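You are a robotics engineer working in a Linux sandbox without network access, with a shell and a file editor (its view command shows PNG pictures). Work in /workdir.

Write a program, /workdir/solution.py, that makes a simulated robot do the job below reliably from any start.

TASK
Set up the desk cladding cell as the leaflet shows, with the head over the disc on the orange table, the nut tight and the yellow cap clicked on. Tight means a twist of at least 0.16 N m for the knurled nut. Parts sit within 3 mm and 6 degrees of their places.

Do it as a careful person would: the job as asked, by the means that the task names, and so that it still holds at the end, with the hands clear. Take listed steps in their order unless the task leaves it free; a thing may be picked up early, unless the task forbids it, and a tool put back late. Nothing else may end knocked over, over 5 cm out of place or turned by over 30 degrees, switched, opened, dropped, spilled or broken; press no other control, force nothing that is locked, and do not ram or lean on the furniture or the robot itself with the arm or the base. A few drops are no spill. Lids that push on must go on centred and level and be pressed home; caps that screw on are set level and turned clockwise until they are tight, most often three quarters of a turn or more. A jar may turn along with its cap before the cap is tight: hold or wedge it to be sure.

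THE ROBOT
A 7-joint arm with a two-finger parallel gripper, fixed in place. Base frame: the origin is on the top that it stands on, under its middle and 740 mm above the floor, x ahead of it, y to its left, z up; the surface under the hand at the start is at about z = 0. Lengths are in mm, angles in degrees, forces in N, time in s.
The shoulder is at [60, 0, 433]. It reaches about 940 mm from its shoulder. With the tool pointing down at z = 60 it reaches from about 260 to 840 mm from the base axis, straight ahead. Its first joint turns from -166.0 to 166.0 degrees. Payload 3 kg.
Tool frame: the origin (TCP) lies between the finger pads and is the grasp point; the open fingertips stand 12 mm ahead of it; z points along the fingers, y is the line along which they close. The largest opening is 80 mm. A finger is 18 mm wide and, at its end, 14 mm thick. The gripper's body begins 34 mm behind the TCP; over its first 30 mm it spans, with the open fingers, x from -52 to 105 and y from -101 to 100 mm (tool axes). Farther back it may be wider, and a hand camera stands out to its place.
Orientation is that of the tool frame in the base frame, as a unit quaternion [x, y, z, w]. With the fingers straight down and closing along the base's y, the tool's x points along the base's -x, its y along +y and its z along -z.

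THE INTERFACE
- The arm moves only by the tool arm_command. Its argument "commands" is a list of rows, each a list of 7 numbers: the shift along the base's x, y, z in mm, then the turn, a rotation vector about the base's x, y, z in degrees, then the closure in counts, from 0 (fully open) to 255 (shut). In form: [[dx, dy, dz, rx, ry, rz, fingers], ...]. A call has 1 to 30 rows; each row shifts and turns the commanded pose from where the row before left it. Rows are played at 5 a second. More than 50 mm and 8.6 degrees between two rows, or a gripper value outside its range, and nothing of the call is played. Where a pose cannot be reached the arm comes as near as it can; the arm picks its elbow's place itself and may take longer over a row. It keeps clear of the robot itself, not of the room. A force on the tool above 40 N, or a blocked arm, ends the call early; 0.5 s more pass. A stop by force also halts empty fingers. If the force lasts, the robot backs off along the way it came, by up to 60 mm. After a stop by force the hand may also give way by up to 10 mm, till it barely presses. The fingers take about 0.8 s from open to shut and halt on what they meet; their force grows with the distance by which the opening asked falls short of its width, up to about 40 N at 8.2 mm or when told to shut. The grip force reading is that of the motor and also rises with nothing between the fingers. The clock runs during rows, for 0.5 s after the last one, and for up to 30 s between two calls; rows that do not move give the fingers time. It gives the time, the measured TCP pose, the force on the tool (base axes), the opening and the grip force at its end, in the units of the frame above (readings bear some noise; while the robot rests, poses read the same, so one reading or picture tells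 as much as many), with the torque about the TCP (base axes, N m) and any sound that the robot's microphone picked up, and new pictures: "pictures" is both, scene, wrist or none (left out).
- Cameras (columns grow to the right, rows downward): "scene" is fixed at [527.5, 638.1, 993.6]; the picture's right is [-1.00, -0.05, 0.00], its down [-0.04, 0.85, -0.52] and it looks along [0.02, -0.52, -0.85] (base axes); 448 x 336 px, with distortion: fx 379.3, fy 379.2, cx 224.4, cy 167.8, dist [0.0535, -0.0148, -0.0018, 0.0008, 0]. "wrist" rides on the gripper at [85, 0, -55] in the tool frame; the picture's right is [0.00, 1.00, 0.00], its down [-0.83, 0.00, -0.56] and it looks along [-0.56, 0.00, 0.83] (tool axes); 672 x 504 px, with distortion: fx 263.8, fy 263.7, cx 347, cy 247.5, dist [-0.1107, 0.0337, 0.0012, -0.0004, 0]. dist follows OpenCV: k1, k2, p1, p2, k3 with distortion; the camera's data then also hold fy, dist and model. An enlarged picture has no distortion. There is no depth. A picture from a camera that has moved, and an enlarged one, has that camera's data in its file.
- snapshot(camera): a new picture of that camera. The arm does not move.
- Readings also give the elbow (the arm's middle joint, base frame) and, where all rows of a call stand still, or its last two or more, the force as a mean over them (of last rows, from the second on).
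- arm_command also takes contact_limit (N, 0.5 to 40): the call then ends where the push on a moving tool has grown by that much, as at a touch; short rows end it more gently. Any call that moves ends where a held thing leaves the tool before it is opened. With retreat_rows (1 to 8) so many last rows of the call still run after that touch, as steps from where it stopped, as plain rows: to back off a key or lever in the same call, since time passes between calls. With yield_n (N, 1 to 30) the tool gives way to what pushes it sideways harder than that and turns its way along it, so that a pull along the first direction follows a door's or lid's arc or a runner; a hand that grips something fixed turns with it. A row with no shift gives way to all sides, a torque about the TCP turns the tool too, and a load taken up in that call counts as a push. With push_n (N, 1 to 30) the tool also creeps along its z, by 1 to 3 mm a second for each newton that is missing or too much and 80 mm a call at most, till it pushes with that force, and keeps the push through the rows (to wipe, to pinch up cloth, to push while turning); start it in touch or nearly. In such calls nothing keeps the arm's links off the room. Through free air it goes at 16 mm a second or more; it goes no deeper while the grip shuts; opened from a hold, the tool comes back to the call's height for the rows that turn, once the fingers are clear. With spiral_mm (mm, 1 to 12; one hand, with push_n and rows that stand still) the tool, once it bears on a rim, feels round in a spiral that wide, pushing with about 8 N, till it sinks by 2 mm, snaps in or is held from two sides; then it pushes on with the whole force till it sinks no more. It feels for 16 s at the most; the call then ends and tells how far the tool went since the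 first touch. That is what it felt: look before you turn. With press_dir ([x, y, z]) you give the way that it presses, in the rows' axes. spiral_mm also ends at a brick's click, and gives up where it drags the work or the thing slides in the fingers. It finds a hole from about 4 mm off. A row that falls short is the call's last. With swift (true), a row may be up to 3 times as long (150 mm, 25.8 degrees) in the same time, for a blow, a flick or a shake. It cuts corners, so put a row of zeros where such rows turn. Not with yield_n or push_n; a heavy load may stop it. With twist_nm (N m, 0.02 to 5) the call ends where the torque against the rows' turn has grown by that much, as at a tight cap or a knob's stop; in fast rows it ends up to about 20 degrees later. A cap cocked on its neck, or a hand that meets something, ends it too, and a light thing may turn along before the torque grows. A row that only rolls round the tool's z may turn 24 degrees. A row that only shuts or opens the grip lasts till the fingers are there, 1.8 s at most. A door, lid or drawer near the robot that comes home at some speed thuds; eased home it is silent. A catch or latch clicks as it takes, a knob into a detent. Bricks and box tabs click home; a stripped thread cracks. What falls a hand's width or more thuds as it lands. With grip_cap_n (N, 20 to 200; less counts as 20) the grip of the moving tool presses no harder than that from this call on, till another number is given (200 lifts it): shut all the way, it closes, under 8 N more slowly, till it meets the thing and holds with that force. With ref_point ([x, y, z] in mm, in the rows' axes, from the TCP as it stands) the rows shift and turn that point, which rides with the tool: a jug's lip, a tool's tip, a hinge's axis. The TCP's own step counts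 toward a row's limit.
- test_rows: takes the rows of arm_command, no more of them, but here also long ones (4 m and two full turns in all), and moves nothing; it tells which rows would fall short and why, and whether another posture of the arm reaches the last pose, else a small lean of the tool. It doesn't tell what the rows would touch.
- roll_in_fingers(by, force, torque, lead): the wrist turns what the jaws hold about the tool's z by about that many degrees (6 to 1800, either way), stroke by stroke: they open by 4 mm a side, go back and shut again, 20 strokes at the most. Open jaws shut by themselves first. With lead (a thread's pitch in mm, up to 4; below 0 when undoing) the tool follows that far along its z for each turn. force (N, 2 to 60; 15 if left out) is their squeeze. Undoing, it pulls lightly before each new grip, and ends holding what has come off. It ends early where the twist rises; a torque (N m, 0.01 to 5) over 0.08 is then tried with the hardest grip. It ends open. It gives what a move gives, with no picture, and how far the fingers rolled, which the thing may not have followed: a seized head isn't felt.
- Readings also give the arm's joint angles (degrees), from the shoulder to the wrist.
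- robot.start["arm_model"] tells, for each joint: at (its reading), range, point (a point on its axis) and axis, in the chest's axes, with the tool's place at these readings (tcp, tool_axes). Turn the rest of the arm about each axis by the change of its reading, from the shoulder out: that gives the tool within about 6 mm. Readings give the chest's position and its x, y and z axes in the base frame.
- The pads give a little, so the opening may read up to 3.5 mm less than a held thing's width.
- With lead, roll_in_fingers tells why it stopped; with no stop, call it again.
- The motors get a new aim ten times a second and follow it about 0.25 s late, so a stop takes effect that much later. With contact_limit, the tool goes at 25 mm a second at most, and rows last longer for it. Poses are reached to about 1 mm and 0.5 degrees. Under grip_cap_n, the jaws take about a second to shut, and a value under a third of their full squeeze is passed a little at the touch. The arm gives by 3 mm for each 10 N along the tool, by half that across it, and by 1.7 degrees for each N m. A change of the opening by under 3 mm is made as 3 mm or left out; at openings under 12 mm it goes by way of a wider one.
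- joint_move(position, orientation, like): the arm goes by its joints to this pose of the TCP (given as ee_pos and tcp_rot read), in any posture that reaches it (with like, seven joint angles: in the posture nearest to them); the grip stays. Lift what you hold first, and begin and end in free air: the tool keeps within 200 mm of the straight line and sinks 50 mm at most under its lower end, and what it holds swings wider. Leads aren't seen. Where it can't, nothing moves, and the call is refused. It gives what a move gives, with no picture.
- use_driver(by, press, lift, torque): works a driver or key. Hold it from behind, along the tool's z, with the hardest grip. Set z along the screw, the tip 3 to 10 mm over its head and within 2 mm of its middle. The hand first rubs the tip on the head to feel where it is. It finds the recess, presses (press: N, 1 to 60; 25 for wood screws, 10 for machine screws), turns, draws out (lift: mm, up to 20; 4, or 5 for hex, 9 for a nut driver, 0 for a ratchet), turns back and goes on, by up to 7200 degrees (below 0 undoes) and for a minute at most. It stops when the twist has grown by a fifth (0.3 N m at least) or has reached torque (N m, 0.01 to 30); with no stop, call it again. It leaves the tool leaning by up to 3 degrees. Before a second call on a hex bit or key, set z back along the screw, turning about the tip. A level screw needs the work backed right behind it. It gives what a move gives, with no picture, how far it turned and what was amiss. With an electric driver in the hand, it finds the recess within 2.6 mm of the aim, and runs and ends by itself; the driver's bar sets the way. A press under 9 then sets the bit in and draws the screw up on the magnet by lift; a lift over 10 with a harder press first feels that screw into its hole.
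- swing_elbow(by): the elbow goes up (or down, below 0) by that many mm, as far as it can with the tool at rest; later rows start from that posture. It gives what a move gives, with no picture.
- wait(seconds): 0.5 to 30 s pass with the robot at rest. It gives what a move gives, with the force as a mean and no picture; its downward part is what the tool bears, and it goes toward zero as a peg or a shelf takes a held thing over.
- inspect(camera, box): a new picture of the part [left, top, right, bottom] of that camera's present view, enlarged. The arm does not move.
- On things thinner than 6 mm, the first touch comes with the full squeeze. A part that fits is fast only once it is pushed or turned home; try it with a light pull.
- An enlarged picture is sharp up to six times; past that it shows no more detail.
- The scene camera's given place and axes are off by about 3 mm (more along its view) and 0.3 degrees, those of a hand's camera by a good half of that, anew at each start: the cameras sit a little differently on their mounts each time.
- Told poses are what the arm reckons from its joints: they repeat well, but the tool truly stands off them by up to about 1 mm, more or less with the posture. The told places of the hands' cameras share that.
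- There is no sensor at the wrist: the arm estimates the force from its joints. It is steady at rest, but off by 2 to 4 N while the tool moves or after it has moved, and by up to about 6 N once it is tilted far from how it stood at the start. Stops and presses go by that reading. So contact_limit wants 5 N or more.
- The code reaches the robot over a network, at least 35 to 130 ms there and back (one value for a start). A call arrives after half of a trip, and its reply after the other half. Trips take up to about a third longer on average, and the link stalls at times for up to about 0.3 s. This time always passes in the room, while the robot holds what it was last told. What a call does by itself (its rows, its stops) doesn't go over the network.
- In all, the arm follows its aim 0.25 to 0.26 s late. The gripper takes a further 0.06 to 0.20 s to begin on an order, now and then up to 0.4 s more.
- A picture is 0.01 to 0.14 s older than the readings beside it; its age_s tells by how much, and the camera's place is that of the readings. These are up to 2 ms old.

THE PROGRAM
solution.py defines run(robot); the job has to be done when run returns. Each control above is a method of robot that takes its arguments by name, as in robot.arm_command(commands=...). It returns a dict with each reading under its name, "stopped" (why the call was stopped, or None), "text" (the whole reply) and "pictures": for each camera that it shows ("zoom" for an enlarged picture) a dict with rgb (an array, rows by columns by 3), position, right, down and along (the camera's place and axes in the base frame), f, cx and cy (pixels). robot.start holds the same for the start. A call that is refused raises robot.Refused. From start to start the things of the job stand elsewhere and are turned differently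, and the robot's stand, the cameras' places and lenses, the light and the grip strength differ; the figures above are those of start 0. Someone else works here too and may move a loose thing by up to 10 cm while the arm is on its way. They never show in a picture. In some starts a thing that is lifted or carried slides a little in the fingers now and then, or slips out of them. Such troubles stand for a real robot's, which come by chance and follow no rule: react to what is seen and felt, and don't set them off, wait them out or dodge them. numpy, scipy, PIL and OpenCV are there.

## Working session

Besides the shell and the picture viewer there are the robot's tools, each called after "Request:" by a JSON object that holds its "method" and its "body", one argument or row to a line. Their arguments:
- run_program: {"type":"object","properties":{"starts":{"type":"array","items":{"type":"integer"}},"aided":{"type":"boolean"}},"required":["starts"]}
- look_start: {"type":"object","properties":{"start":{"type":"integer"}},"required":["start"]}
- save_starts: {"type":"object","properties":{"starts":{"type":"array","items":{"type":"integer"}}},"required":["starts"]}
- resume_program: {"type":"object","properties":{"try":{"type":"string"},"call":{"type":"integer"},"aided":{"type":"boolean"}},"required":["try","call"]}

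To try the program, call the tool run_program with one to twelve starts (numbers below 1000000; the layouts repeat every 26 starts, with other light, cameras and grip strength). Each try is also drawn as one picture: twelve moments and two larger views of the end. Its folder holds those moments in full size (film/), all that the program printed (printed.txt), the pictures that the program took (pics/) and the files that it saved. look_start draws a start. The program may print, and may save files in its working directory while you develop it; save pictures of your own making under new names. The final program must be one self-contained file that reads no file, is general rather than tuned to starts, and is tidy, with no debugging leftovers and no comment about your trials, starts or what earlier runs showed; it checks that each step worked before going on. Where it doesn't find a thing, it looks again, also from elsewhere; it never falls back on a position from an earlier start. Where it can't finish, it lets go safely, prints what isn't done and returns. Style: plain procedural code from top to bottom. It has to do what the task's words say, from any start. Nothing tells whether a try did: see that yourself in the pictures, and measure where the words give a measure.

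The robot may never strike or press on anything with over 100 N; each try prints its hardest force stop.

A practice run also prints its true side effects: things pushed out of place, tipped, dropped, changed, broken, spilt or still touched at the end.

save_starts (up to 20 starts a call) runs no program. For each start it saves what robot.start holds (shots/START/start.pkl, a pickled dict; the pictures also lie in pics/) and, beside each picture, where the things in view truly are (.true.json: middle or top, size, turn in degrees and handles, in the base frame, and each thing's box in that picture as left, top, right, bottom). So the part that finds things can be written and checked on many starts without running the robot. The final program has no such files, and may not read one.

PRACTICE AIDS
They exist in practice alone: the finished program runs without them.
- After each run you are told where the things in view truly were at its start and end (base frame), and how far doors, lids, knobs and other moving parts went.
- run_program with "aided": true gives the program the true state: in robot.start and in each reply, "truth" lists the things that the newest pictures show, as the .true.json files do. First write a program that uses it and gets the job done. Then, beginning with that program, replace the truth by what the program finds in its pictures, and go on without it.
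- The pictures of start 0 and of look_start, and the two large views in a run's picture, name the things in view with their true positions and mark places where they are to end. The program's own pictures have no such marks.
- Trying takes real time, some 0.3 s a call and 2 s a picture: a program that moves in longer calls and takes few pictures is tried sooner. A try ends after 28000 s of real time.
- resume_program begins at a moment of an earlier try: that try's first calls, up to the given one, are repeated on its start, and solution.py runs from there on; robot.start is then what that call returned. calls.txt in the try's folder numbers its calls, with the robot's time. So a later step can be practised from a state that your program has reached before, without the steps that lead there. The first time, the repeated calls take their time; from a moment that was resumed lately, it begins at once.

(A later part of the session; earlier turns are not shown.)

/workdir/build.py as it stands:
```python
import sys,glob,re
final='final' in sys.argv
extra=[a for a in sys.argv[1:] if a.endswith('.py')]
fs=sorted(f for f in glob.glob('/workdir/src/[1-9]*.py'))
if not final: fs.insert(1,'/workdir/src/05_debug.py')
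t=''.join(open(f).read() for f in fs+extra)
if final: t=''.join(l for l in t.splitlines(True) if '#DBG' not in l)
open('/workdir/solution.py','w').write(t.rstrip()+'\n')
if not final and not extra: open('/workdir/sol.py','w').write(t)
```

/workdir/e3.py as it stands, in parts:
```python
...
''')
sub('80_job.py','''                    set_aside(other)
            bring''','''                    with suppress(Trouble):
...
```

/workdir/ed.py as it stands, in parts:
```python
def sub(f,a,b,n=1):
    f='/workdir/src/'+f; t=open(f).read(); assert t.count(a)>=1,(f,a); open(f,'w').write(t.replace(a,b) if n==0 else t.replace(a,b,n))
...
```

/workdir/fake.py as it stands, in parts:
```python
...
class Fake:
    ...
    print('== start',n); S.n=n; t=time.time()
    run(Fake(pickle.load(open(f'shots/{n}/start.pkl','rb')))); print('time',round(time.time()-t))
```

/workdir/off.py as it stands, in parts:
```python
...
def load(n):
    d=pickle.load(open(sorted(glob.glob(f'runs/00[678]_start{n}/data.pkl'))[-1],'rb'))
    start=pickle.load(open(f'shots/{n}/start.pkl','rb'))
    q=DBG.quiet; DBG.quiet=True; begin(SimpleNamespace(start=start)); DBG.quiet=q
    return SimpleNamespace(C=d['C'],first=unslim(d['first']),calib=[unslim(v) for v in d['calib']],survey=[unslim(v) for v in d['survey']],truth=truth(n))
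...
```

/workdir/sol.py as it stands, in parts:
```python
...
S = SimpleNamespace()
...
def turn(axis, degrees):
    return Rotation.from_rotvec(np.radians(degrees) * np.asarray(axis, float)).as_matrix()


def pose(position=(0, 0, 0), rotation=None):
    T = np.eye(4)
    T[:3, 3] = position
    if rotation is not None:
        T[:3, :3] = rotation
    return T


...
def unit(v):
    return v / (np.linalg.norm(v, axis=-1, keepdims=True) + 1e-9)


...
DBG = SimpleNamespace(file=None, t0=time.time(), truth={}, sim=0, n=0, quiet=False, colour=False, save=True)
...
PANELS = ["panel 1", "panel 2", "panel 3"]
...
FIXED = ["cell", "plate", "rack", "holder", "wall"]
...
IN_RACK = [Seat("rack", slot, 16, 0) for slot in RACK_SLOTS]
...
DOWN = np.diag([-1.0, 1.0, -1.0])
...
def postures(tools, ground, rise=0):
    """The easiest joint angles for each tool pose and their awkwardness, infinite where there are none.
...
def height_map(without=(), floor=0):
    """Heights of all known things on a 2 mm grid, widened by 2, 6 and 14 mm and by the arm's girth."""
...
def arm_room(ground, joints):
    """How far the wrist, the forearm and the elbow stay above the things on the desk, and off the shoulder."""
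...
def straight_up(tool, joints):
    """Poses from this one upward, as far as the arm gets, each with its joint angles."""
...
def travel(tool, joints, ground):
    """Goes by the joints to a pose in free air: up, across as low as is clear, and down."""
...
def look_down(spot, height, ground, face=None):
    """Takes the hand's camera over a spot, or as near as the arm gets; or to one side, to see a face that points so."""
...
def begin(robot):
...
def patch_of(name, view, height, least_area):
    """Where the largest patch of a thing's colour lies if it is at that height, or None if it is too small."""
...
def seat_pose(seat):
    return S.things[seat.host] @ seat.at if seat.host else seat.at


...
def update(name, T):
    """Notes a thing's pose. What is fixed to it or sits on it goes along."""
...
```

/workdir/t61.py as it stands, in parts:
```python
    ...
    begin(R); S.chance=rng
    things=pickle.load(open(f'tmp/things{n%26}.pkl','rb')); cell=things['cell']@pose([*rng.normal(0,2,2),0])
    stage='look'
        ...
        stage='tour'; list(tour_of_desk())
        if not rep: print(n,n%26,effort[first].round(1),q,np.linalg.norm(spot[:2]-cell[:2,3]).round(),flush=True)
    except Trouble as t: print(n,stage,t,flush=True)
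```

```bash
cd /workdir && cat > t62.py <<'EOF'
from fake import *
import sol,collections
DBG.quiet=True
rng=np.random.default_rng(1)
sol.overview=lambda:0
n=123
for rep in range(20):
    start=pickle.load(open(f'shots/{n}/start.pkl','rb')); R=Fake(start); R.width=0
    begin(R); S.chance=rng
    things=pickle.load(open(f'tmp/things{n%26}.pkl','rb')); cell=things['cell']@pose([*rng.normal(0,2,2),0])
    spot=[s for s in [patch_of("cell", view, 44, 2500) for view in S.cameras.values()] if s is not None][0]
    look_down(spot+[*rng.normal(0,4,2),0],480,height_map(floor=270))
    S.things.update({name: cell for name in FIXED}, leaflet=cell @ pose([170, 320, 0], turn(Y, 27)))
    for name, seat in zip(["guard"] + PANELS, IN_RACK): S.things[name], S.seated[name] = seat_pose(seat), seat
    ground=height_map()
    tools = np.array([pose([*cell[:2, 3], 300], turn(Z, yaw) @ DOWN) for yaw in range(0, 360, 15)])
    joints, effort = postures(tools, ground); first = np.argmin(effort + 3 * np.abs(joints[:, 6] + np.pi))
    q0=S.joints.copy(); d=straight_up(tools[first],joints[first])
    try: travel(tools[first], joints[first], ground); ok='ok'
    except Trouble: ok='FAIL'
    print(ok,cell[:2,3].round(),np.degrees(q0).round(),np.degrees(joints[first]).round(),arm_room(ground,q0[None]).round(1),arm_room(ground,np.array([j for _,j in d])).round(1))
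EOF
python3 t62.py
```

```text
ok [311. 153.] [ 27. -27.  -0. 148.   7.  73.  24.] [ -10.  -47.   51.  170.   45.   54. -180.] [99.] [  42.9   64.4 -402.4 -407.2]
ok [312. 152.] [ 29. -27.  -0. 148.   8.  73.  25.] [  -9.  -46.   50.  170.   44.   53. -180.] [99.] [  43.5   65.  -399.9 -404.9]
ok [311. 152.] [ 28. -26.  -0. 147.   8.  73.  25.] [ -10.  -48.   51.  170.   45.   54. -181.] [99.] [  42.3 -392.6 -404.6 -409.2]
ok [309. 151.] [ 29. -27.  -0. 148.   8.  73.  25.] [ -13.  -50.   54.  170.   48.   57. -183.] [99.] [  39.9 -410.2 -421.2 -424.8]
ok [310. 150.] [ 28. -27.  -0. 148.   8.  73.  25.] [ -12.  -49.   53.  170.   47.   55. -182.] [99.] [  41.1 -404.2 -415.8 -419.9]
ok [310. 150.] [ 28. -25.  -0. 147.   8.  73.  25.] [ -12.  -49.   53.  170.   47.   55. -182.] [99.] [  41.1 -404.4 -415.9 -420. ]
FAIL [305. 147.] [ 28. -27.  -0. 148.   8.  73.  25.] [-17. -58.  59. 170.  54.  63.  -7.] [99.] [-424.6 -439.9 -447.7 -448.2]
ok [311. 152.] [ 28. -26.  -0. 147.   7.  73.  25.] [ -10.  -47.   51.  170.   45.   54. -180.] [99.] [  42.7   64.3 -403.1 -407.8]
ok [316. 149.] [ 29. -26.  -0. 147.   8.  73.  26.] [  68.  -44.  -47.  170.  -41.   51. -181.] [99.] [14.8 39.1 68.  97.1]
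ok [312. 153.] [ 28. -26.  -0. 147.   7.  73.  24.] [  -9.  -46.   50.  170.   44.   53. -180.] [99.] [  43.8   65.3 -398.9 -404. ]
ok [310. 153.] [ 27. -26.  -0. 147.   7.  73.  24.] [ -10.  -47.   51.  170.   45.   54. -180.] [99.] [  42.9   64.4 -402.4 -407.2]
ok [309. 151.] [ 27. -26.  -0. 147.   7.  73.  24.] [ -12.  -50.   53.  170.   47.   56. -182.] [99.] [  40.6 -406.9 -418.2 -422.1]
ok [312. 150.] [ 28. -26.  -0. 147.   8.  73.  25.] [ -11.  -47.   51.  170.   45.   54. -181.] [99.] [  42.5   64.  -404.  -408.7]
ok [313. 149.] [ 28. -26.  -0. 147.   8.  73.  25.] [ -10.  -47.   50.  170.   44.   54. -181.] [99.] [  43.1   64.7 -401.4 -406.3]
ok [309. 153.] [ 29. -27.  -0. 148.   8.  73.  25.] [ -11.  -49.   52.  170.   47.   55. -181.] [99.] [  41.3 -403.3 -409.  -419.2]
FAIL [308. 149.] [ 29. -25.  -0. 147.   8.  73.  26.] [-14. -52.  56. 170.  50.  58.  -5.] [99.] [-400.3 -418.6 -428.8 -431.5]
ok [311. 150.] [ 28. -26.  -0. 147.   7.  73.  25.] [ -12.  -49.   53.  170.   47.   55. -182.] [99.] [  41.2 -403.6 -415.2 -419.4]
ok [311. 150.] [ 28. -26.  -0. 147.   8.  73.  25.] [ -12.  -49.   52.  170.   46.   55. -182.] [99.] [  41.4 -402.8 -414.5 -418.7]
ok [311. 153.] [ 28. -25.  -0. 146.   8.  73.  24.] [  -9.  -47.   50.  170.   44.   53. -180.] [99.] [  43.4   64.9 -400.6 -405.6]
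ok [310. 152.] [ 29. -28.  -0. 149.   8.  74.  25.] [ -11.  -49.   52.  170.   46.   55. -182.] [99.] [  41.3 -403.1 -414.8 -419. ]
```

```bash
cd /workdir && cat > tmp/e1.py <<'EOF'
from ed import *
sub('80_job.py','''    tools = np.array([pose([*cell[:2, 3], 300], turn(Z, yaw) @ DOWN) for yaw in range(0, 360, 15)])
    joints, effort = postures(tools, ground)
    first = np.argmin(effort + 3 * np.abs(joints[:, 6] + np.pi))
''','''    outward, choices = unit(cell[:2, 3] - S.shoulder[:2]), np.array(list(product((0, 25, 50, -40), range(0, 360, 15))))
    tools = np.array([pose([*cell[:2, 3] + shift * outward, 300], turn(Z, yaw) @ DOWN) for shift, yaw in choices])
    joints, effort = postures(tools, ground)
    first = np.argmin(effort + 3 * np.abs(joints[:, 6] + np.pi) + np.abs(choices[:, 0]) / 30)
''')
t=open('/workdir/t61.py').read()
i=t.index('        tools = np.array'); j=t.index('        travel(tools')
t=t[:i]+'''        outward, choices = unit(cell[:2, 3] - S.shoulder[:2]), np.array(list(product((0, 25, 50, -40), range(0, 360, 15))))
        tools = np.array([pose([*cell[:2, 3] + shift * outward, 300], turn(Z, yaw) @ DOWN) for shift, yaw in choices])
        joints, effort = postures(tools, ground)
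        first = np.argmin(effort + 3 * np.abs(joints[:, 6] + np.pi) + np.abs(choices[:, 0]) / 30)
'''+t[j:]
t=t.replace('effort[first].round(1),q','choices[first],effort[first].round(1),q')
open('/workdir/t61.py','w').write(t)
EOF
PYTHONPATH=. python3 tmp/e1.py && python3 build.py && time python3 t61.py 40 123 2>&1 | tail -20; time python3 t61.py 3 $(seq 200 218) 2>&1 | tail -30; python3 fake.py 3 | python3 flt.py | tail -30
```

```text
123 19 [ 25 210] 0.8 [  31.  -28.    0.  169.    0.   40. -179.] 39.0
200 18 [  0 135] 0.0 [ -37.   -8.    0.  149.    0.   38. -172.] 38.0
201 19 [ 25 210] 0.9 [  31.  -29.   -0.  169.   -0.   40. -179.] 29.0
202 20 [  0 120] 0.9 [ -54.  -29.    0.  169.    0.   40. -174.] 25.0
203 21 [  0 135] 0.2 [ -47.  -22.    0.  163.    0.   38. -183.] 19.0
204 22 [  0 210] 0.0 [  33.   15.   -0.  120.   -0.   45. -177.] 27.0
205 23 [  0 165] 0.4 [  -7.  -24.   -0.  165.   -0.   39. -172.] 29.0
206 24 [  0 180] 0.0 [   4.  -11.   -0.  153.   -0.   38. -176.] 37.0
207 25 [  0 195] 0.0 [  12.    1.   -0.  138.    0.   40. -183.] 36.0
208 0 [  0 180] 0.0 [   4.  -11.    0.  153.    0.   38. -176.] 31.0
209 1 [  0 225] 0.1 [  45.  -20.    0.  162.   -0.   38. -180.] 24.0
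210 2 [  0 120] 0.1 [ -59.  -19.    0.  161.    0.   38. -179.] 29.0
211 3 [  0 135] 0.0 [ -37.   -8.    0.  150.    0.   38. -173.] 32.0
212 4 [  0 240] 0.1 [  54.   -7.   -0.  149.    0.   38. -186.] 22.0
213 5 [  0 225] 0.2 [  45.  -21.   -0.  163.   -0.   38. -180.] 28.0
214 6 [  0 195] 0.1 [   8.   -5.   -0.  146.   -0.   39. -187.] 26.0
215 7 [  0 210] 0.0 [  33.   15.   -0.  120.    0.   45. -177.] 31.0
216 8 [  0 195] 0.0 [  11.    1.   -0.  139.   -0.   40. -184.] 33.0
217 9 [  0 240] 0.1 [  56.  -20.    0.  162.    0.   38. -184.] 19.0
218 10 [  0 210] 0.0 [  32.   15.   -0.  120.   -0.   46. -178.] 29.0
== start 3
arm to None stopover cost 9.13 0.13 0.0 grip [ 0. -57.9 13. ] leans [1, 0] askew [0, 0]
lens to body cost 3.77 2.1 1.67 grip [ 0. 0. 27.] leans [40, 40] askew [0, 0]
 corner [5.1, -15.2, 4.6, 3.4, 4.1, 4.1]
 corner [4.7, 5.1, 4.2, 4.6, 4.1, 4.1]
 corner [5.1, 5.1, 4.6, 4.6, 4.1, 4.1]
 corner [5.1, 5.1, 4.6, 4.6, 4.1, 4.1]
 corner [-90.9, 5.1, -78.3, 4.6, -65.6, 3.7]
time 79
real	0m39.639s
user	0m53.522s
sys	0m0.392s

real	0m58.285s
user	1m18.052s
sys	0m0.551s
```

```bash
cd /workdir && python3 build.py && cp -r src tmp/src_034
```

```text
(no output)
```

Request:
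{"method": "run_program", "body": {
  "starts": [123,118,121,114,112,124,125,126,127,128,129,130],
  "aided": true
}}

```text
start 123: the program ran to its end; ended at 1086 s after 522 calls; force stops 0; side effects: none; picture: runs/036_start123/film.png
truly, at the start (base frame, mm): workpiece disc middle [420.0, 580.0, 9.0], turned -30.0 degrees; small die block middle [283.0, 306.0, 12.0], turned -112.0 degrees; height collar middle [76.0, 309.0, 11.0], turned 97.0 degrees; head arm middle [282.0, 480.0, 11.0], turned -10.0 degrees; powder nozzle middle [476.0, 336.0, 43.0], turned 1.0 degrees; head body middle [193.0, 339.0, 24.0], turned -61.0 degrees; lens barrel middle [111.0, 400.0, 22.0], turned -65.0 degrees; green screen panel middle [325.0, -133.0, 69.0], turned 0.0 degrees; green screen panel middle [325.0, -189.0, 69.0], turned 0.0 degrees; green screen panel middle [325.0, -77.0, 69.0], turned 0.0 degrees; gold spatter guard middle [325.0, -21.0, 32.0], turned 0.0 degrees; knurled nut middle [160.0, 597.0, 8.0], turned 151.0 degrees; yellow dust cap middle [494.0, 352.0, 8.0], turned -131.0 degrees; leaflet middle [624.0, 440.0, 133.0], turned -90.0 degrees
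truly, at the end (base frame, mm): workpiece disc middle [288.0, 188.0, 47.0], turned -18.0 degrees; small die block middle [288.0, 108.0, 50.0], turned -90.0 degrees; height collar middle [368.0, 188.0, 111.0], turned 31.0 degrees; head arm middle [328.0, 188.0, 132.0], turned -90.0 degrees; powder nozzle middle [289.0, 188.0, 111.0], turned 15.0 degrees; head body middle [288.0, 187.0, 168.0], turned -81.0 degrees; lens barrel middle [287.0, 188.0, 204.0], turned -109.0 degrees; green screen panel middle [408.0, 150.0, 71.0], turned -90.0 degrees; green screen panel middle [311.0, 45.0, 71.0], turned 0.0 degrees; green screen panel middle [311.0, 255.0, 71.0], turned 0.0 degrees; gold spatter guard middle [212.0, 149.0, 34.0], turned -90.0 degrees; knurled nut middle [368.0, 188.0, 152.0], turned -163.0 degrees; yellow dust cap middle [287.0, 188.0, 226.0], turned 64.0 degrees
The cell is set up.

start 118: the program ran to its end; ended at 1544 s after 629 calls; force stops 0; side effects: none; picture: runs/036_start118/film.png
truly, at the start (base frame, mm): workpiece disc middle [582.0, 191.0, 9.0], turned -104.0 degrees; small die block middle [509.0, -122.0, 12.0], turned -32.0 degrees; height collar middle [672.0, 285.0, 11.0], turned 124.0 degrees; head arm middle [788.0, 280.0, 11.0], turned -41.0 degrees; powder nozzle middle [556.0, 330.0, 43.0], turned -89.0 degrees; head body middle [607.0, 394.0, 24.0], turned 173.0 degrees; lens barrel middle [840.0, 235.0, 22.0], turned 119.0 degrees; green screen panel middle [242.0, -218.0, 69.0], turned -45.0 degrees; green screen panel middle [202.0, -257.0, 69.0], turned -45.0 degrees; green screen panel middle [281.0, -178.0, 69.0], turned -45.0 degrees; gold spatter guard middle [321.0, -138.0, 32.0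], turned -45.0 degrees; knurled nut middle [396.0, 217.0, 8.0], turned -65.0 degrees; yellow dust cap middle [573.0, 100.0, 8.0], turned 95.0 degrees
truly, at the end (base frame, mm): workpiece disc middle [442.0, 36.0, 47.0], turned -40.0 degrees; small die block middle [386.0, -21.0, 50.0], turned 45.0 degrees; height collar middle [499.0, -21.0, 111.0], turned 149.0 degrees; head arm middle [471.0, 7.0, 132.0], turned -135.0 degrees; powder nozzle middle [443.0, 35.0, 111.0], turned 153.0 degrees; head body middle [442.0, 35.0, 168.0], turned 146.0 degrees; lens barrel middle [441.0, 35.0, 204.0], turned -82.0 degrees; green screen panel middle [498.0, -73.0, 71.0], turned -135.0 degrees; green screen panel middle [357.0, -81.0, 71.0], turned -45.0 degrees; green screen panel middle [506.0, 67.0, 71.0], turned -45.0 degrees; gold spatter guard middle [560.0, -94.0, 2.0], turned 49.0 degrees; knurled nut middle [499.0, -21.0, 152.0], turned -88.0 degrees; yellow dust cap middle [441.0, 36.0, 226.0], turned -62.0 degrees
Gave up: the guard could not be put in its place
Not done: guard

start 121: the program ran to its end; ended at 1026 s after 468 calls; force stops 0; side effects: none; picture: runs/036_start121/film.png
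truly, at the start (base frame, mm): workpiece disc middle [148.0, 368.0, 9.0], turned 104.0 degrees; small die block middle [28.0, 628.0, 12.0], turned 118.0 degrees; height collar middle [108.0, 558.0, 11.0], turned -2.0 degrees; head arm middle [302.0, 664.0, 11.0], turned -6.0 degrees; powder nozzle middle [185.0, 501.0, 43.0], turned -119.0 degrees; head body middle [277.0, 539.0, 24.0], turned 98.0 degrees; lens barrel middle [519.0, 365.0, 22.0], turned 41.0 degrees; green screen panel middle [325.0, 67.0, 69.0], turned 0.0 degrees; green screen panel middle [325.0, 11.0, 69.0], turned 0.0 degrees; green screen panel middle [325.0, 123.0, 69.0], turned 0.0 degrees; gold spatter guard middle [325.0, 179.0, 32.0], turned 0.0 degrees; knurled nut middle [174.0, 706.0, 8.0], turned -24.0 degrees; yellow dust cap middle [361.0, 769.0, 8.0], turned -161.0 degrees
truly, at the end (base frame, mm): workpiece disc middle [288.0, 388.0, 47.0], turned 76.0 degrees; small die block middle [288.0, 308.0, 50.0], turned 90.0 degrees; height collar middle [368.0, 388.0, 111.0], turned -24.0 degrees; head arm middle [328.0, 388.0, 132.0], turned -90.0 degrees; powder nozzle middle [289.0, 389.0, 112.0], turned 149.0 degrees; head body middle [288.0, 388.0, 169.0], turned -147.0 degrees; lens barrel middle [288.0, 389.0, 204.0], turned -23.0 degrees; green screen panel middle [408.0, 350.0, 71.0], turned -90.0 degrees; green screen panel middle [309.0, 245.0, 71.0], turned 0.0 degrees; green screen panel middle [310.0, 455.0, 71.0], turned 0.0 degrees; gold spatter guard middle [212.0, 350.0, 34.0], turned -90.0 degrees; knurled nut middle [368.0, 388.0, 152.0], turned 100.0 degrees; yellow dust cap middle [287.0, 389.0, 226.0], turned -19.0 degrees
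The cell is set up.

start 114: the program ran to its end; ended at 956 s after 449 calls; force stops 0; side effects: none; picture: runs/036_start114/film.png
truly, at the start (base frame, mm): workpiece disc middle [397.0, 470.0, 9.0], turned -131.0 degrees; small die block middle [568.0, 486.0, 12.0], turned -95.0 degrees; height collar middle [142.0, 379.0, 11.0], turned 36.0 degrees; head arm middle [266.0, 313.0, 11.0], turned 69.0 degrees; powder nozzle middle [392.0, 180.0, 43.0], turned -88.0 degrees; lens barrel middle [478.0, 142.0, 22.0], turned -113.0 degrees; green screen panel middle [833.0, 325.0, 69.0], turned 90.0 degrees; green screen panel middle [889.0, 325.0, 69.0], turned 90.0 degrees; green screen panel middle [777.0, 325.0, 69.0], turned 90.0 degrees; gold spatter guard middle [721.0, 325.0, 32.0], turned 90.0 degrees; knurled nut middle [389.0, 76.0, 8.0], turned 69.0 degrees; yellow dust cap middle [253.0, 234.0, 8.0], turned -37.0 degrees
truly, at the end (base frame, mm): workpiece disc middle [512.0, 288.0, 47.0], turned -85.0 degrees; small die block middle [592.0, 288.0, 50.0], turned 0.0 degrees; height collar middle [512.0, 367.0, 111.0], turned 105.0 degrees; head arm middle [513.0, 328.0, 132.0], turned 1.0 degrees; powder nozzle middle [513.0, 289.0, 111.0], turned -78.0 degrees; head body middle [513.0, 288.0, 168.0], turned -57.0 degrees; lens barrel middle [514.0, 288.0, 204.0], turned 127.0 degrees; green screen panel middle [551.0, 408.0, 71.0], turned -180.0 degrees; green screen panel middle [655.0, 311.0, 71.0], turned 90.0 degrees; green screen panel middle [445.0, 309.0, 71.0], turned -90.0 degrees; gold spatter guard middle [551.0, 212.0, 34.0], turned 180.0 degrees; knurled nut middle [512.0, 368.0, 152.0], turned 70.0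 degrees; yellow dust cap middle [514.0, 287.0, 226.0], turned -147.0 degrees
The cell is set up.

start 112: the program ran to its end; ended at 1028 s after 393 calls; force stops 1, the hardest at 40 N; side effects: none; picture: runs/036_start112/film.png
truly, at the start (base frame, mm): workpiece disc middle [655.0, 485.0, 9.0], turned 45.0 degrees; small die block middle [644.0, 303.0, 12.0], turned 6.0 degrees; height collar middle [422.0, 330.0, 11.0], turned 133.0 degrees; head arm middle [737.0, 245.0, 11.0], turned -42.0 degrees; powder nozzle middle [672.0, 46.0, 43.0], turned -137.0 degrees; head body middle [824.0, 154.0, 24.0], turned 68.0 degrees; lens barrel middle [411.0, 222.0, 22.0], turned -129.0 degrees; green screen panel middle [348.0, -112.0, 69.0], turned -45.0 degrees; green screen panel middle [308.0, -151.0, 69.0], turned -45.0 degrees; green screen panel middle [388.0, -72.0, 69.0], turned -45.0 degrees; gold spatter guard middle [427.0, -32.0, 32.0], turned -45.0 degrees; knurled nut middle [628.0, 9.0, 8.0], turned 49.0 degrees; yellow dust cap middle [483.0, 301.0, 8.0], turned 97.0 degrees
truly, at the end (base frame, mm): workpiece disc middle [549.0, 141.0, 47.0], turned 45.0 degrees; small die block middle [492.0, 85.0, 50.0], turned 45.0 degrees; height collar middle [606.0, 86.0, 111.0], turned 111.0 degrees; head arm middle [630.0, 302.0, 22.0], turned 25.0 degrees; powder nozzle middle [829.0, 250.0, 59.0], turned 150.0 degrees; head body middle [824.0, 154.0, 24.0], turned 68.0 degrees; lens barrel middle [411.0, 222.0, 22.0], turned -129.0 degrees; green screen panel middle [348.0, -112.0, 69.0], turned -45.0 degrees; green screen panel middle [308.0, -151.0, 69.0], turned -45.0 degrees; green screen panel middle [388.0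, -72.0, 69.0], turned -45.0 degrees; gold spatter guard middle [427.0, -32.0, 32.0], turned -45.0 degrees; knurled nut middle [595.0, -39.0, 8.0], turned 54.0 degrees; yellow dust cap middle [483.0, 301.0, 8.0], turned 97.0 degrees
Gave up: the arm could not be put in its place
Not done: arm, nut, nozzle, body, lens, cap, panel 1, panel 2, panel 3, guard

start 124: the program ran to its end; ended at 893 s after 437 calls; force stops 0; side effects: none; picture: runs/036_start124/film.png
truly, at the start (base frame, mm): workpiece disc middle [391.0, -40.0, 9.0], turned 134.0 degrees; small die block middle [198.0, -455.0, 12.0], turned 147.0 degrees; height collar middle [633.0, -161.0, 11.0], turned -67.0 degrees; head arm middle [720.0, -345.0, 11.0], turned 112.0 degrees; powder nozzle middle [615.0, -436.0, 43.0], turned 55.0 degrees; head body middle [324.0, -390.0, 24.0], turned 130.0 degrees; lens barrel middle [415.0, -189.0, 22.0], turned 162.0 degrees; green screen panel middle [-33.0, -275.0, 69.0], turned -90.0 degrees; green screen panel middle [-89.0, -275.0, 69.0], turned -90.0 degrees; green screen panel middle [23.0, -275.0, 69.0], turned -90.0 degrees; gold spatter guard middle [79.0, -275.0, 32.0], turned -90.0 degrees; knurled nut middle [566.0, -232.0, 8.0], turned -11.0 degrees; yellow dust cap middle [481.0, -143.0, 8.0], turned -117.0 degrees
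truly, at the end (base frame, mm): workpiece disc middle [288.0, -238.0, 47.0], turned 116.0 degrees; small die block middle [208.0, -238.0, 50.0], turned -180.0 degrees; height collar middle [288.0, -318.0, 111.0], turned -112.0 degrees; head arm middle [288.0, -278.0, 132.0], turned -180.0 degrees; powder nozzle middle [287.0, -239.0, 111.0], turned 41.0 degrees; head body middle [286.0, -238.0, 168.0], turned 153.0 degrees; lens barrel middle [286.0, -237.0, 204.0], turned 146.0 degrees; green screen panel middle [251.0, -358.0, 71.0], turned 180.0 degrees; green screen panel middle [145.0, -261.0, 71.0], turned -90.0 degrees; green screen panel middle [355.0, -261.0, 71.0], turned -90.0 degrees; gold spatter guard middle [249.0, -162.0, 34.0], turned 180.0 degrees; knurled nut middle [288.0, -318.0, 152.0], turned 72.0 degrees; yellow dust cap middle [286.0, -236.0, 226.0], turned -53.0 degrees
The cell is set up.

start 125: the program ran to its end; ended at 1148 s after 555 calls; force stops 0; side effects: none; picture: runs/036_start125/film.png
truly, at the start (base frame, mm): workpiece disc middle [445.0, -209.0, 9.0], turned -126.0 degrees; small die block middle [376.0, -105.0, 12.0], turned -71.0 degrees; height collar middle [605.0, -125.0, 11.0], turned -24.0 degrees; head arm middle [758.0, -375.0, 11.0], turned -51.0 degrees; powder nozzle middle [760.0, -216.0, 43.0], turned -21.0 degrees; head body middle [529.0, -154.0, 24.0], turned -112.0 degrees; lens barrel middle [502.0, -427.0, 22.0], turned 144.0 degrees; green screen panel middle [17.0, -275.0, 69.0], turned -90.0 degrees; green screen panel middle [-39.0, -275.0, 69.0], turned -90.0 degrees; green screen panel middle [73.0, -275.0, 69.0], turned -90.0 degrees; gold spatter guard middle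 [129.0, -275.0, 32.0], turned -90.0 degrees; knurled nut middle [703.0, -205.0, 8.0], turned 2.0 degrees; yellow dust cap middle [660.0, -30.0, 8.0], turned 109.0 degrees
truly, at the end (base frame, mm): workpiece disc middle [338.0, -239.0, 47.0], turned 6.0 degrees; small die block middle [258.0, -238.0, 50.0], turned -180.0 degrees; height collar middle [338.0, -318.0, 111.0], turned 125.0 degrees; head arm middle [338.0, -278.0, 132.0], turned -180.0 degrees; powder nozzle middle [337.0, -239.0, 111.0], turned -4.0 degrees; head body middle [338.0, -237.0, 168.0], turned -44.0 degrees; lens barrel middle [338.0, -236.0, 204.0], turned 8.0 degrees; green screen panel middle [299.0, -358.0, 71.0], turned -180.0 degrees; green screen panel middle [195.0, -260.0, 71.0], turned -90.0 degrees; green screen panel middle [405.0, -260.0, 71.0], turned -90.0 degrees; gold spatter guard middle [299.0, -162.0, 34.0], turned -180.0 degrees; knurled nut middle [338.0, -318.0, 152.0], turned -9.0 degrees; yellow dust cap middle [338.0, -236.0, 226.0], turned 150.0 degrees
The cell is set up.

start 126: the program ran to its end; ended at 978 s after 480 calls; force stops 0; side effects: none; picture: runs/036_start126/film.png
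truly, at the start (base frame, mm): workpiece disc middle [541.0, 157.0, 9.0], turned 5.0 degrees; small die block middle [388.0, 56.0, 12.0], turned -23.0 degrees; height collar middle [205.0, 186.0, 11.0], turned -148.0 degrees; head arm middle [284.0, 292.0, 11.0], turned 86.0 degrees; powder nozzle middle [131.0, 391.0, 43.0], turned 85.0 degrees; head body middle [254.0, 489.0, 24.0], turned 104.0 degrees; lens barrel middle [516.0, 481.0, 22.0], turned -127.0 degrees; green screen panel middle [833.0, 325.0, 69.0], turned 90.0 degrees; green screen panel middle [889.0, 325.0, 69.0], turned 90.0 degrees; green screen panel middle [777.0, 325.0, 69.0], turned 90.0 degrees; gold spatter guard middle [721.0, 325.0, 32.0], turned 90.0 degrees; knurled nut middle [251.0, 65.0, 8.0], turned 30.0 degrees; yellow dust cap middle [421.0, 475.0, 8.0], turned -14.0 degrees; leaflet middle [284.0, 633.0, 133.0], turned 0.0 degrees
truly, at the end (base frame, mm): workpiece disc middle [512.0, 288.0, 47.0], turned -86.0 degrees; small die block middle [592.0, 288.0, 50.0], turned 0.0 degrees; head arm middle [513.0, 328.0, 132.0], turned 1.0 degrees; powder nozzle middle [513.0, 289.0, 111.0], turned -18.0 degrees; head body middle [514.0, 288.0, 168.0], turned -65.0 degrees; lens barrel middle [514.0, 288.0, 204.0], turned 126.0 degrees; green screen panel middle [550.0, 408.0, 71.0], turned 180.0 degrees; green screen panel middle [655.0, 309.0, 71.0], turned 90.0 degrees; green screen panel middle [445.0, 309.0, 71.0], turned -90.0 degrees; gold spatter guard middle [550.0, 212.0, 34.0], turned -180.0 degrees; knurled nut middle [512.0, 368.0, 152.0], turned 135.0 degrees; yellow dust cap middle [514.0, 287.0, 226.0], turned 130.0 degrees
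The cell is set up.

start 127: the program ran to its end; ended at 1090 s after 494 calls; force stops 0; side effects: none; picture: runs/036_start127/film.png
truly, at the start (base frame, mm): workpiece disc middle [268.0, 83.0, 9.0], turned 42.0 degrees; small die block middle [794.0, 133.0, 12.0], turned 134.0 degrees; height collar middle [429.0, 116.0, 11.0], turned 166.0 degrees; head arm middle [453.0, 193.0, 11.0], turned -130.0 degrees; powder nozzle middle [699.0, 50.0, 43.0], turned 63.0 degrees; head body middle [458.0, 318.0, 24.0], turned 166.0 degrees; lens barrel middle [495.0, -142.0, 22.0], turned -103.0 degrees; green screen panel middle [206.0, -253.0, 69.0], turned -45.0 degrees; green screen panel middle [167.0, -293.0, 69.0], turned -45.0 degrees; green screen panel middle [246.0, -214.0, 69.0], turned -45.0 degrees; gold spatter guard middle [286.0, -174.0, 32.0], turned -45.0 degrees; knurled nut middle [646.0, 191.0, 8.0], turned -108.0 degrees; yellow dust cap middle [717.0, 365.0, 8.0], turned -49.0 degrees
truly, at the end (base frame, mm): workpiece disc middle [408.0, 0.0, 47.0], turned -5.0 degrees; small die block middle [351.0, -57.0, 50.0], turned -135.0 degrees; height collar middle [464.0, -57.0, 111.0], turned 161.0 degrees; head arm middle [436.0, -28.0, 132.0], turned -135.0 degrees; powder nozzle middle [408.0, 0.0, 111.0], turned 36.0 degrees; head body middle [407.0, 0.0, 168.0], turned 149.0 degrees; lens barrel middle [407.0, 0.0, 204.0], turned -77.0 degrees; green screen panel middle [465.0, -112.0, 71.0], turned -135.0 degrees; green screen panel middle [322.0, -117.0, 71.0], turned -45.0 degrees; green screen panel middle [470.0, 32.0, 71.0], turned -45.0 degrees; gold spatter guard middle [326.0, 26.0, 34.0], turned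 -135.0 degrees; knurled nut middle [464.0, -57.0, 152.0], turned 93.0 degrees; yellow dust cap middle [407.0, 1.0, 226.0], turned 20.0 degrees
The cell is set up.

start 128: the program ran to its end; ended at 1056 s after 496 calls; force stops 0; side effects: none; picture: runs/036_start128/film.png
truly, at the start (base frame, mm): workpiece disc middle [681.0, 417.0, 9.0], turned 163.0 degrees; small die block middle [647.0, 12.0, 12.0], turned 161.0 degrees; height collar middle [282.0, 74.0, 11.0], turned -171.0 degrees; head arm middle [785.0, 324.0, 11.0], turned -129.0 degrees; powder nozzle middle [690.0, 201.0, 43.0], turned 169.0 degrees; head body middle [546.0, -151.0, 24.0], turned -85.0 degrees; lens barrel middle [620.0, 331.0, 22.0], turned -1.0 degrees; green screen panel middle [277.0, -182.0, 69.0], turned -45.0 degrees; green screen panel middle [238.0, -222.0, 69.0], turned -45.0 degrees; green screen panel middle [317.0, -143.0, 69.0], turned -45.0 degrees; gold spatter guard middle [356.0, -103.0, 32.0], turned -45.0 degrees; knurled nut middle [404.0, 271.0, 8.0], turned 17.0 degrees; yellow dust cap middle [811.0, 135.0, 8.0], turned -75.0 degrees
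truly, at the end (base frame, mm): workpiece disc middle [479.0, 71.0, 47.0], turned 128.0 degrees; small die block middle [422.0, 14.0, 50.0], turned 45.0 degrees; height collar middle [534.0, 14.0, 111.0], turned -121.0 degrees; head arm middle [506.0, 43.0, 132.0], turned -135.0 degrees; powder nozzle middle [479.0, 70.0, 111.0], turned 151.0 degrees; head body middle [478.0, 71.0, 168.0], turned 9.0 degrees; lens barrel middle [478.0, 72.0, 204.0], turned 45.0 degrees; green screen panel middle [535.0, -41.0, 71.0], turned -135.0 degrees; green screen panel middle [393.0, -46.0, 71.0], turned -45.0 degrees; green screen panel middle [541.0, 102.0, 71.0], turned -45.0 degrees; gold spatter guard middle [397.0, 97.0, 34.0], turned -135.0 degrees; knurled nut middle [535.0, 14.0, 152.0], turned -30.0 degrees; yellow dust cap middle [478.0, 72.0, 226.0], turned 141.0 degrees
The cell is set up.

start 129: the program ran to its end; ended at 1039 s after 478 calls; force stops 0; side effects: none; picture: runs/036_start129/film.png
truly, at the start (base frame, mm): workpiece disc middle [452.0, 214.0, 9.0], turned 118.0 degrees; small die block middle [628.0, 219.0, 12.0], turned -143.0 degrees; height collar middle [816.0, 152.0, 11.0], turned 145.0 degrees; head arm middle [759.0, 288.0, 11.0], turned -62.0 degrees; powder nozzle middle [600.0, 292.0, 43.0], turned -37.0 degrees; head body middle [707.0, 102.0, 24.0], turned -125.0 degrees; lens barrel middle [681.0, 338.0, 22.0], turned 117.0 degrees; green screen panel middle [348.0, -112.0, 69.0], turned -45.0 degrees; green screen panel middle [308.0, -151.0, 69.0], turned -45.0 degrees; green screen panel middle [387.0, -72.0, 69.0], turned -45.0 degrees; gold spatter guard middle [427.0, -33.0, 32.0], turned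 -45.0 degrees; knurled nut middle [476.0, 301.0, 8.0], turned -116.0 degrees; yellow dust cap middle [629.0, 466.0, 8.0], turned 130.0 degrees
truly, at the end (base frame, mm): workpiece disc middle [549.0, 141.0, 47.0], turned 150.0 degrees; small die block middle [492.0, 85.0, 50.0], turned -135.0 degrees; height collar middle [605.0, 85.0, 111.0], turned -40.0 degrees; head arm middle [577.0, 113.0, 132.0], turned -136.0 degrees; powder nozzle middle [550.0, 141.0, 112.0], turned -139.0 degrees; head body middle [549.0, 142.0, 169.0], turned 20.0 degrees; lens barrel middle [548.0, 143.0, 204.0], turned -153.0 degrees; green screen panel middle [606.0, 30.0, 71.0], turned -135.0 degrees; green screen panel middle [464.0, 25.0, 71.0], turned -45.0 degrees; green screen panel middle [612.0, 173.0, 71.0], turned -45.0 degrees; gold spatter guard middle [468.0, 168.0, 34.0], turned -135.0 degrees; knurled nut middle [605.0, 85.0, 152.0], turned 116.0 degrees; yellow dust cap middle [548.0, 144.0, 226.0], turned -145.0 degrees
The cell is set up.

start 130: the program ran to its end; ended at 1031 s after 471 calls; force stops 0; side effects: none; picture: runs/036_start130/film.png
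truly, at the start (base frame, mm): workpiece disc middle [571.0, 160.0, 9.0], turned 64.0 degrees; small die block middle [788.0, 310.0, 12.0], turned 57.0 degrees; height collar middle [670.0, -109.0, 11.0], turned 56.0 degrees; head arm middle [667.0, 284.0, 11.0], turned 40.0 degrees; powder nozzle middle [588.0, -25.0, 43.0], turned -173.0 degrees; head body middle [483.0, 335.0, 24.0], turned 131.0 degrees; lens barrel middle [663.0, 83.0, 26.0], turned -135.0 degrees; green screen panel middle [277.0, -182.0, 69.0], turned -45.0 degrees; green screen panel middle [238.0, -222.0, 69.0], turned -45.0 degrees; green screen panel middle [317.0, -143.0, 69.0], turned -45.0 degrees; gold spatter guard middle [356.0, -103.0, 32.0], turned -45.0 degrees; knurled nut middle [580.0, 247.0, 8.0], turned -36.0 degrees; yellow dust cap middle [367.0, 295.0, 8.0], turned 176.0 degrees
truly, at the end (base frame, mm): workpiece disc middle [478.0, 71.0, 47.0], turned -103.0 degrees; small die block middle [422.0, 14.0, 50.0], turned 45.0 degrees; height collar middle [534.0, 15.0, 111.0], turned 5.0 degrees; head arm middle [506.0, 43.0, 132.0], turned -135.0 degrees; powder nozzle middle [479.0, 71.0, 111.0], turned -115.0 degrees; head body middle [478.0, 71.0, 168.0], turned 112.0 degrees; lens barrel middle [478.0, 72.0, 204.0], turned -34.0 degrees; green screen panel middle [536.0, -41.0, 71.0], turned -135.0 degrees; green screen panel middle [393.0, -46.0, 71.0], turned -45.0 degrees; green screen panel middle [542.0, 103.0, 71.0], turned -45.0 degrees; gold spatter guard middle [397.0, 98.0, 34.0], turned -135.0 degrees; knurled nut middle [535.0, 14.0, 152.0], turned -65.0 degrees; yellow dust cap middle [477.0, 72.0, 226.0], turned -44.0 degrees
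The cell is set up.
```

```bash
cd /workdir && python3 lg.py '036_*' 'TROUBLE|FINAL' | cut -c1-260
```

```text
== 036_start112
236 TROUBLE the arm stopped 13 mm short: stopped in row 2: the force on the tool passed its limit at 40 N (the readings are from after the stop)
411 TROUBLE the nozzle slipped in the fingers
533 TROUBLE the nozzle does not go in
552 TROUBLE the nozzle has slid in the fingers
572 TROUBLE the nozzle has slid in the fingers
648 TROUBLE the arm slipped in the fingers
691 TROUBLE the arm slipped in the fingers
868 TROUBLE something is in the way of the fingers at the arm
889 TROUBLE something is in the way of the fingers at the arm
908 TROUBLE something is in the way of the fingers at the arm
929 TROUBLE something is in the way of the fingers at the arm
951 TROUBLE something is in the way of the fingers at the arm
969 TROUBLE something is in the way of the fingers at the arm
988 TROUBLE something is in the way of the fingers at the arm
1006 TROUBLE something is in the way of the fingers at the arm
1022 TROUBLE something is in the way of the fingers at the arm
1028 FINAL disc [0.5 -0.7 -0.] tilt 0; block [0.1 -0.1 -0.] tilt 0; collar [0.9 0.9 -0.] tilt 0; arm [53.2 188.6 -111.] tilt 90; nut [-10.2 -124. -143.5] tilt 0; nozzle [280.5 108.3 -54.] tilt 0; body
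== 036_start114
956 FINAL disc [0. 0.4 -0.3] tilt 0; block [0. 0.6 -0.3] tilt 0; collar [-0.2 -0.6 -0.3] tilt 1; arm [0.9 0.4 -1.3] tilt 1; nut [-0.2 0.3 0.2] tilt 0; nozzle [1. 1.4 -2.3] tilt 1; body [0.9 0.4 -2.3] 
== 036_start118
206 TROUBLE the arm slipped in the fingers
244 TROUBLE the arm slipped in the fingers
683 TROUBLE the panel 1 has slid in the fingers
736 TROUBLE the panel 1 does not sit right
1051 TROUBLE the guard slipped in the fingers
1062 TROUBLE there is no way to take the guard
1101 TROUBLE there is no way to take the guard
1141 TROUBLE there is no way to take the guard
1183 TROUBLE there is no way to take the guard
1223 TROUBLE there is no way to take the guard
1366 TROUBLE there is no way to take the guard
1459 TROUBLE there is no way to take the guard
1544 FINAL disc [0.1 0.1 0.8] tilt 0; block [0.6 -0.2 0.8] tilt 0; collar [0.5 -0.4 0.8] tilt 1; arm [0.8 -0.6 -0.2] tilt 1; nut [0.4 -0.3 1.3] tilt 0; nozzle [1.1 -0.9 -1.2] tilt 1; body [0.2 -0.8 -1
== 036_start121
622 TROUBLE the panel 1 has slid in the fingers
864 TROUBLE the panel 3 does not sit right
1026 FINAL disc [0.8 -1.5 -0.6] tilt 0; block [0.7 -1.5 -0.6] tilt 0; collar [0.8 -1.5 -0.6] tilt 1; arm [0.8 -1.5 -1.6] tilt 1; nut [0.6 -1.5 -0.1] tilt 0; nozzle [1.8 -0.5 -1.6] tilt 1; body [0.8 -1
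== 036_start123
203 TROUBLE the arm is not where it was
271 TROUBLE the nut slipped in the fingers
801 TROUBLE the guard does not go in
906 TROUBLE the panel 3 does not sit right
1086 FINAL disc [0.9 0.7 -0.4] tilt 0; block [0.9 0.7 -0.4] tilt 0; collar [0.9 0.7 -0.4] tilt 1; arm [0.9 0.7 -1.4] tilt 1; nut [0.8 0.7 0.1] tilt 0; nozzle [1.9 0.7 -2.4] tilt 1; body [0.9 -0.2 -2.4
== 036_start124
893 FINAL disc [-0.5 -0.2 -0.4] tilt 0; block [-0.5 -0. -0.4] tilt 0; collar [-0.7 -0.2 -0.4] tilt 1; arm [-0.6 -0.2 -1.4] tilt 1; nut [-0.7 -0.1 0.1] tilt 0; nozzle [-1.5 -1.2 -2.4] tilt 1; body [-2.
== 036_start125
118 TROUBLE the block has slid in the fingers
211 TROUBLE the arm slipped in the fingers
959 TROUBLE the panel 3 does not sit right
1148 FINAL disc [0.7 -1.2 -0.5] tilt 0; block [0.7 -0.4 -0.5] tilt 0; collar [0.9 -0.2 -0.5] tilt 1; arm [0.8 -0.2 -1.5] tilt 1; nut [0.9 -0.1 0.] tilt 0; nozzle [-0.3 -1.2 -2.5] tilt 1; body [0.8 0.8
== 036_start126
216 TROUBLE the nut is not where it was
978 FINAL disc [-0.2 0.4 -0.7] tilt 0; block [-0.2 0.5 -0.7] tilt 0; collar unseen; arm [0.8 0.4 -1.7] tilt 1; nut [-0.3 0.2 -0.2] tilt 0; nozzle [0.8 1.4 -2.7] tilt 1; body [1.7 0.4 -2.7] tilt 1; len
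== 036_start127
697 TROUBLE the panel 1 does not sit right
1090 FINAL disc [1.5 -0.3 -0.2] tilt 0; block [1.2 -0.9 -0.2] tilt 0; collar [1.1 -0.6 -0.2] tilt 1; arm [1.3 0. -1.2] tilt 1; nut [1. -0.5 0.3] tilt 0; nozzle [1.5 -0.3 -2.2] tilt 1; body [0.6 -0.3 -
== 036_start128
632 TROUBLE the panel 1 does not sit right
687 TROUBLE the panel 1 does not sit right
1056 FINAL disc [1.6 1.2 0.5] tilt 0; block [1.3 0.7 0.5] tilt 0; collar [0.2 0.9 0.5] tilt 1; arm [0.4 1.6 -0.5] tilt 1; nut [1.1 1. 1.] tilt 0; nozzle [1.6 0.2 -1.5] tilt 1; body [0.7 1.3 -1.5] tilt
== 036_start129
191 TROUBLE the block is not where it was
1039 FINAL disc [0.7 -0.4 -0.3] tilt 0; block [0.1 0.3 -0.3] tilt 0; collar [-0. 0. -0.3] tilt 1; arm [0.3 -0.2 -1.3] tilt 1; nut [-0.1 0.1 0.2] tilt 0; nozzle [1.7 -0.4 -1.3] tilt 1; body [0.7 0.6 -1
== 036_start130
237 TROUBLE the arm slipped in the fingers
1031 FINAL disc [0.7 0. 0.2] tilt 0; block [1.4 -0.5 0.2] tilt 0; collar [0.3 0.7 0.2] tilt 1; arm [0.5 0.4 -0.8] tilt 1; nut [1.1 -0.2 0.7] tilt 0; nozzle [1.7 0. -1.8] tilt 1; body [0.8 0.1 -1.8] ti
```

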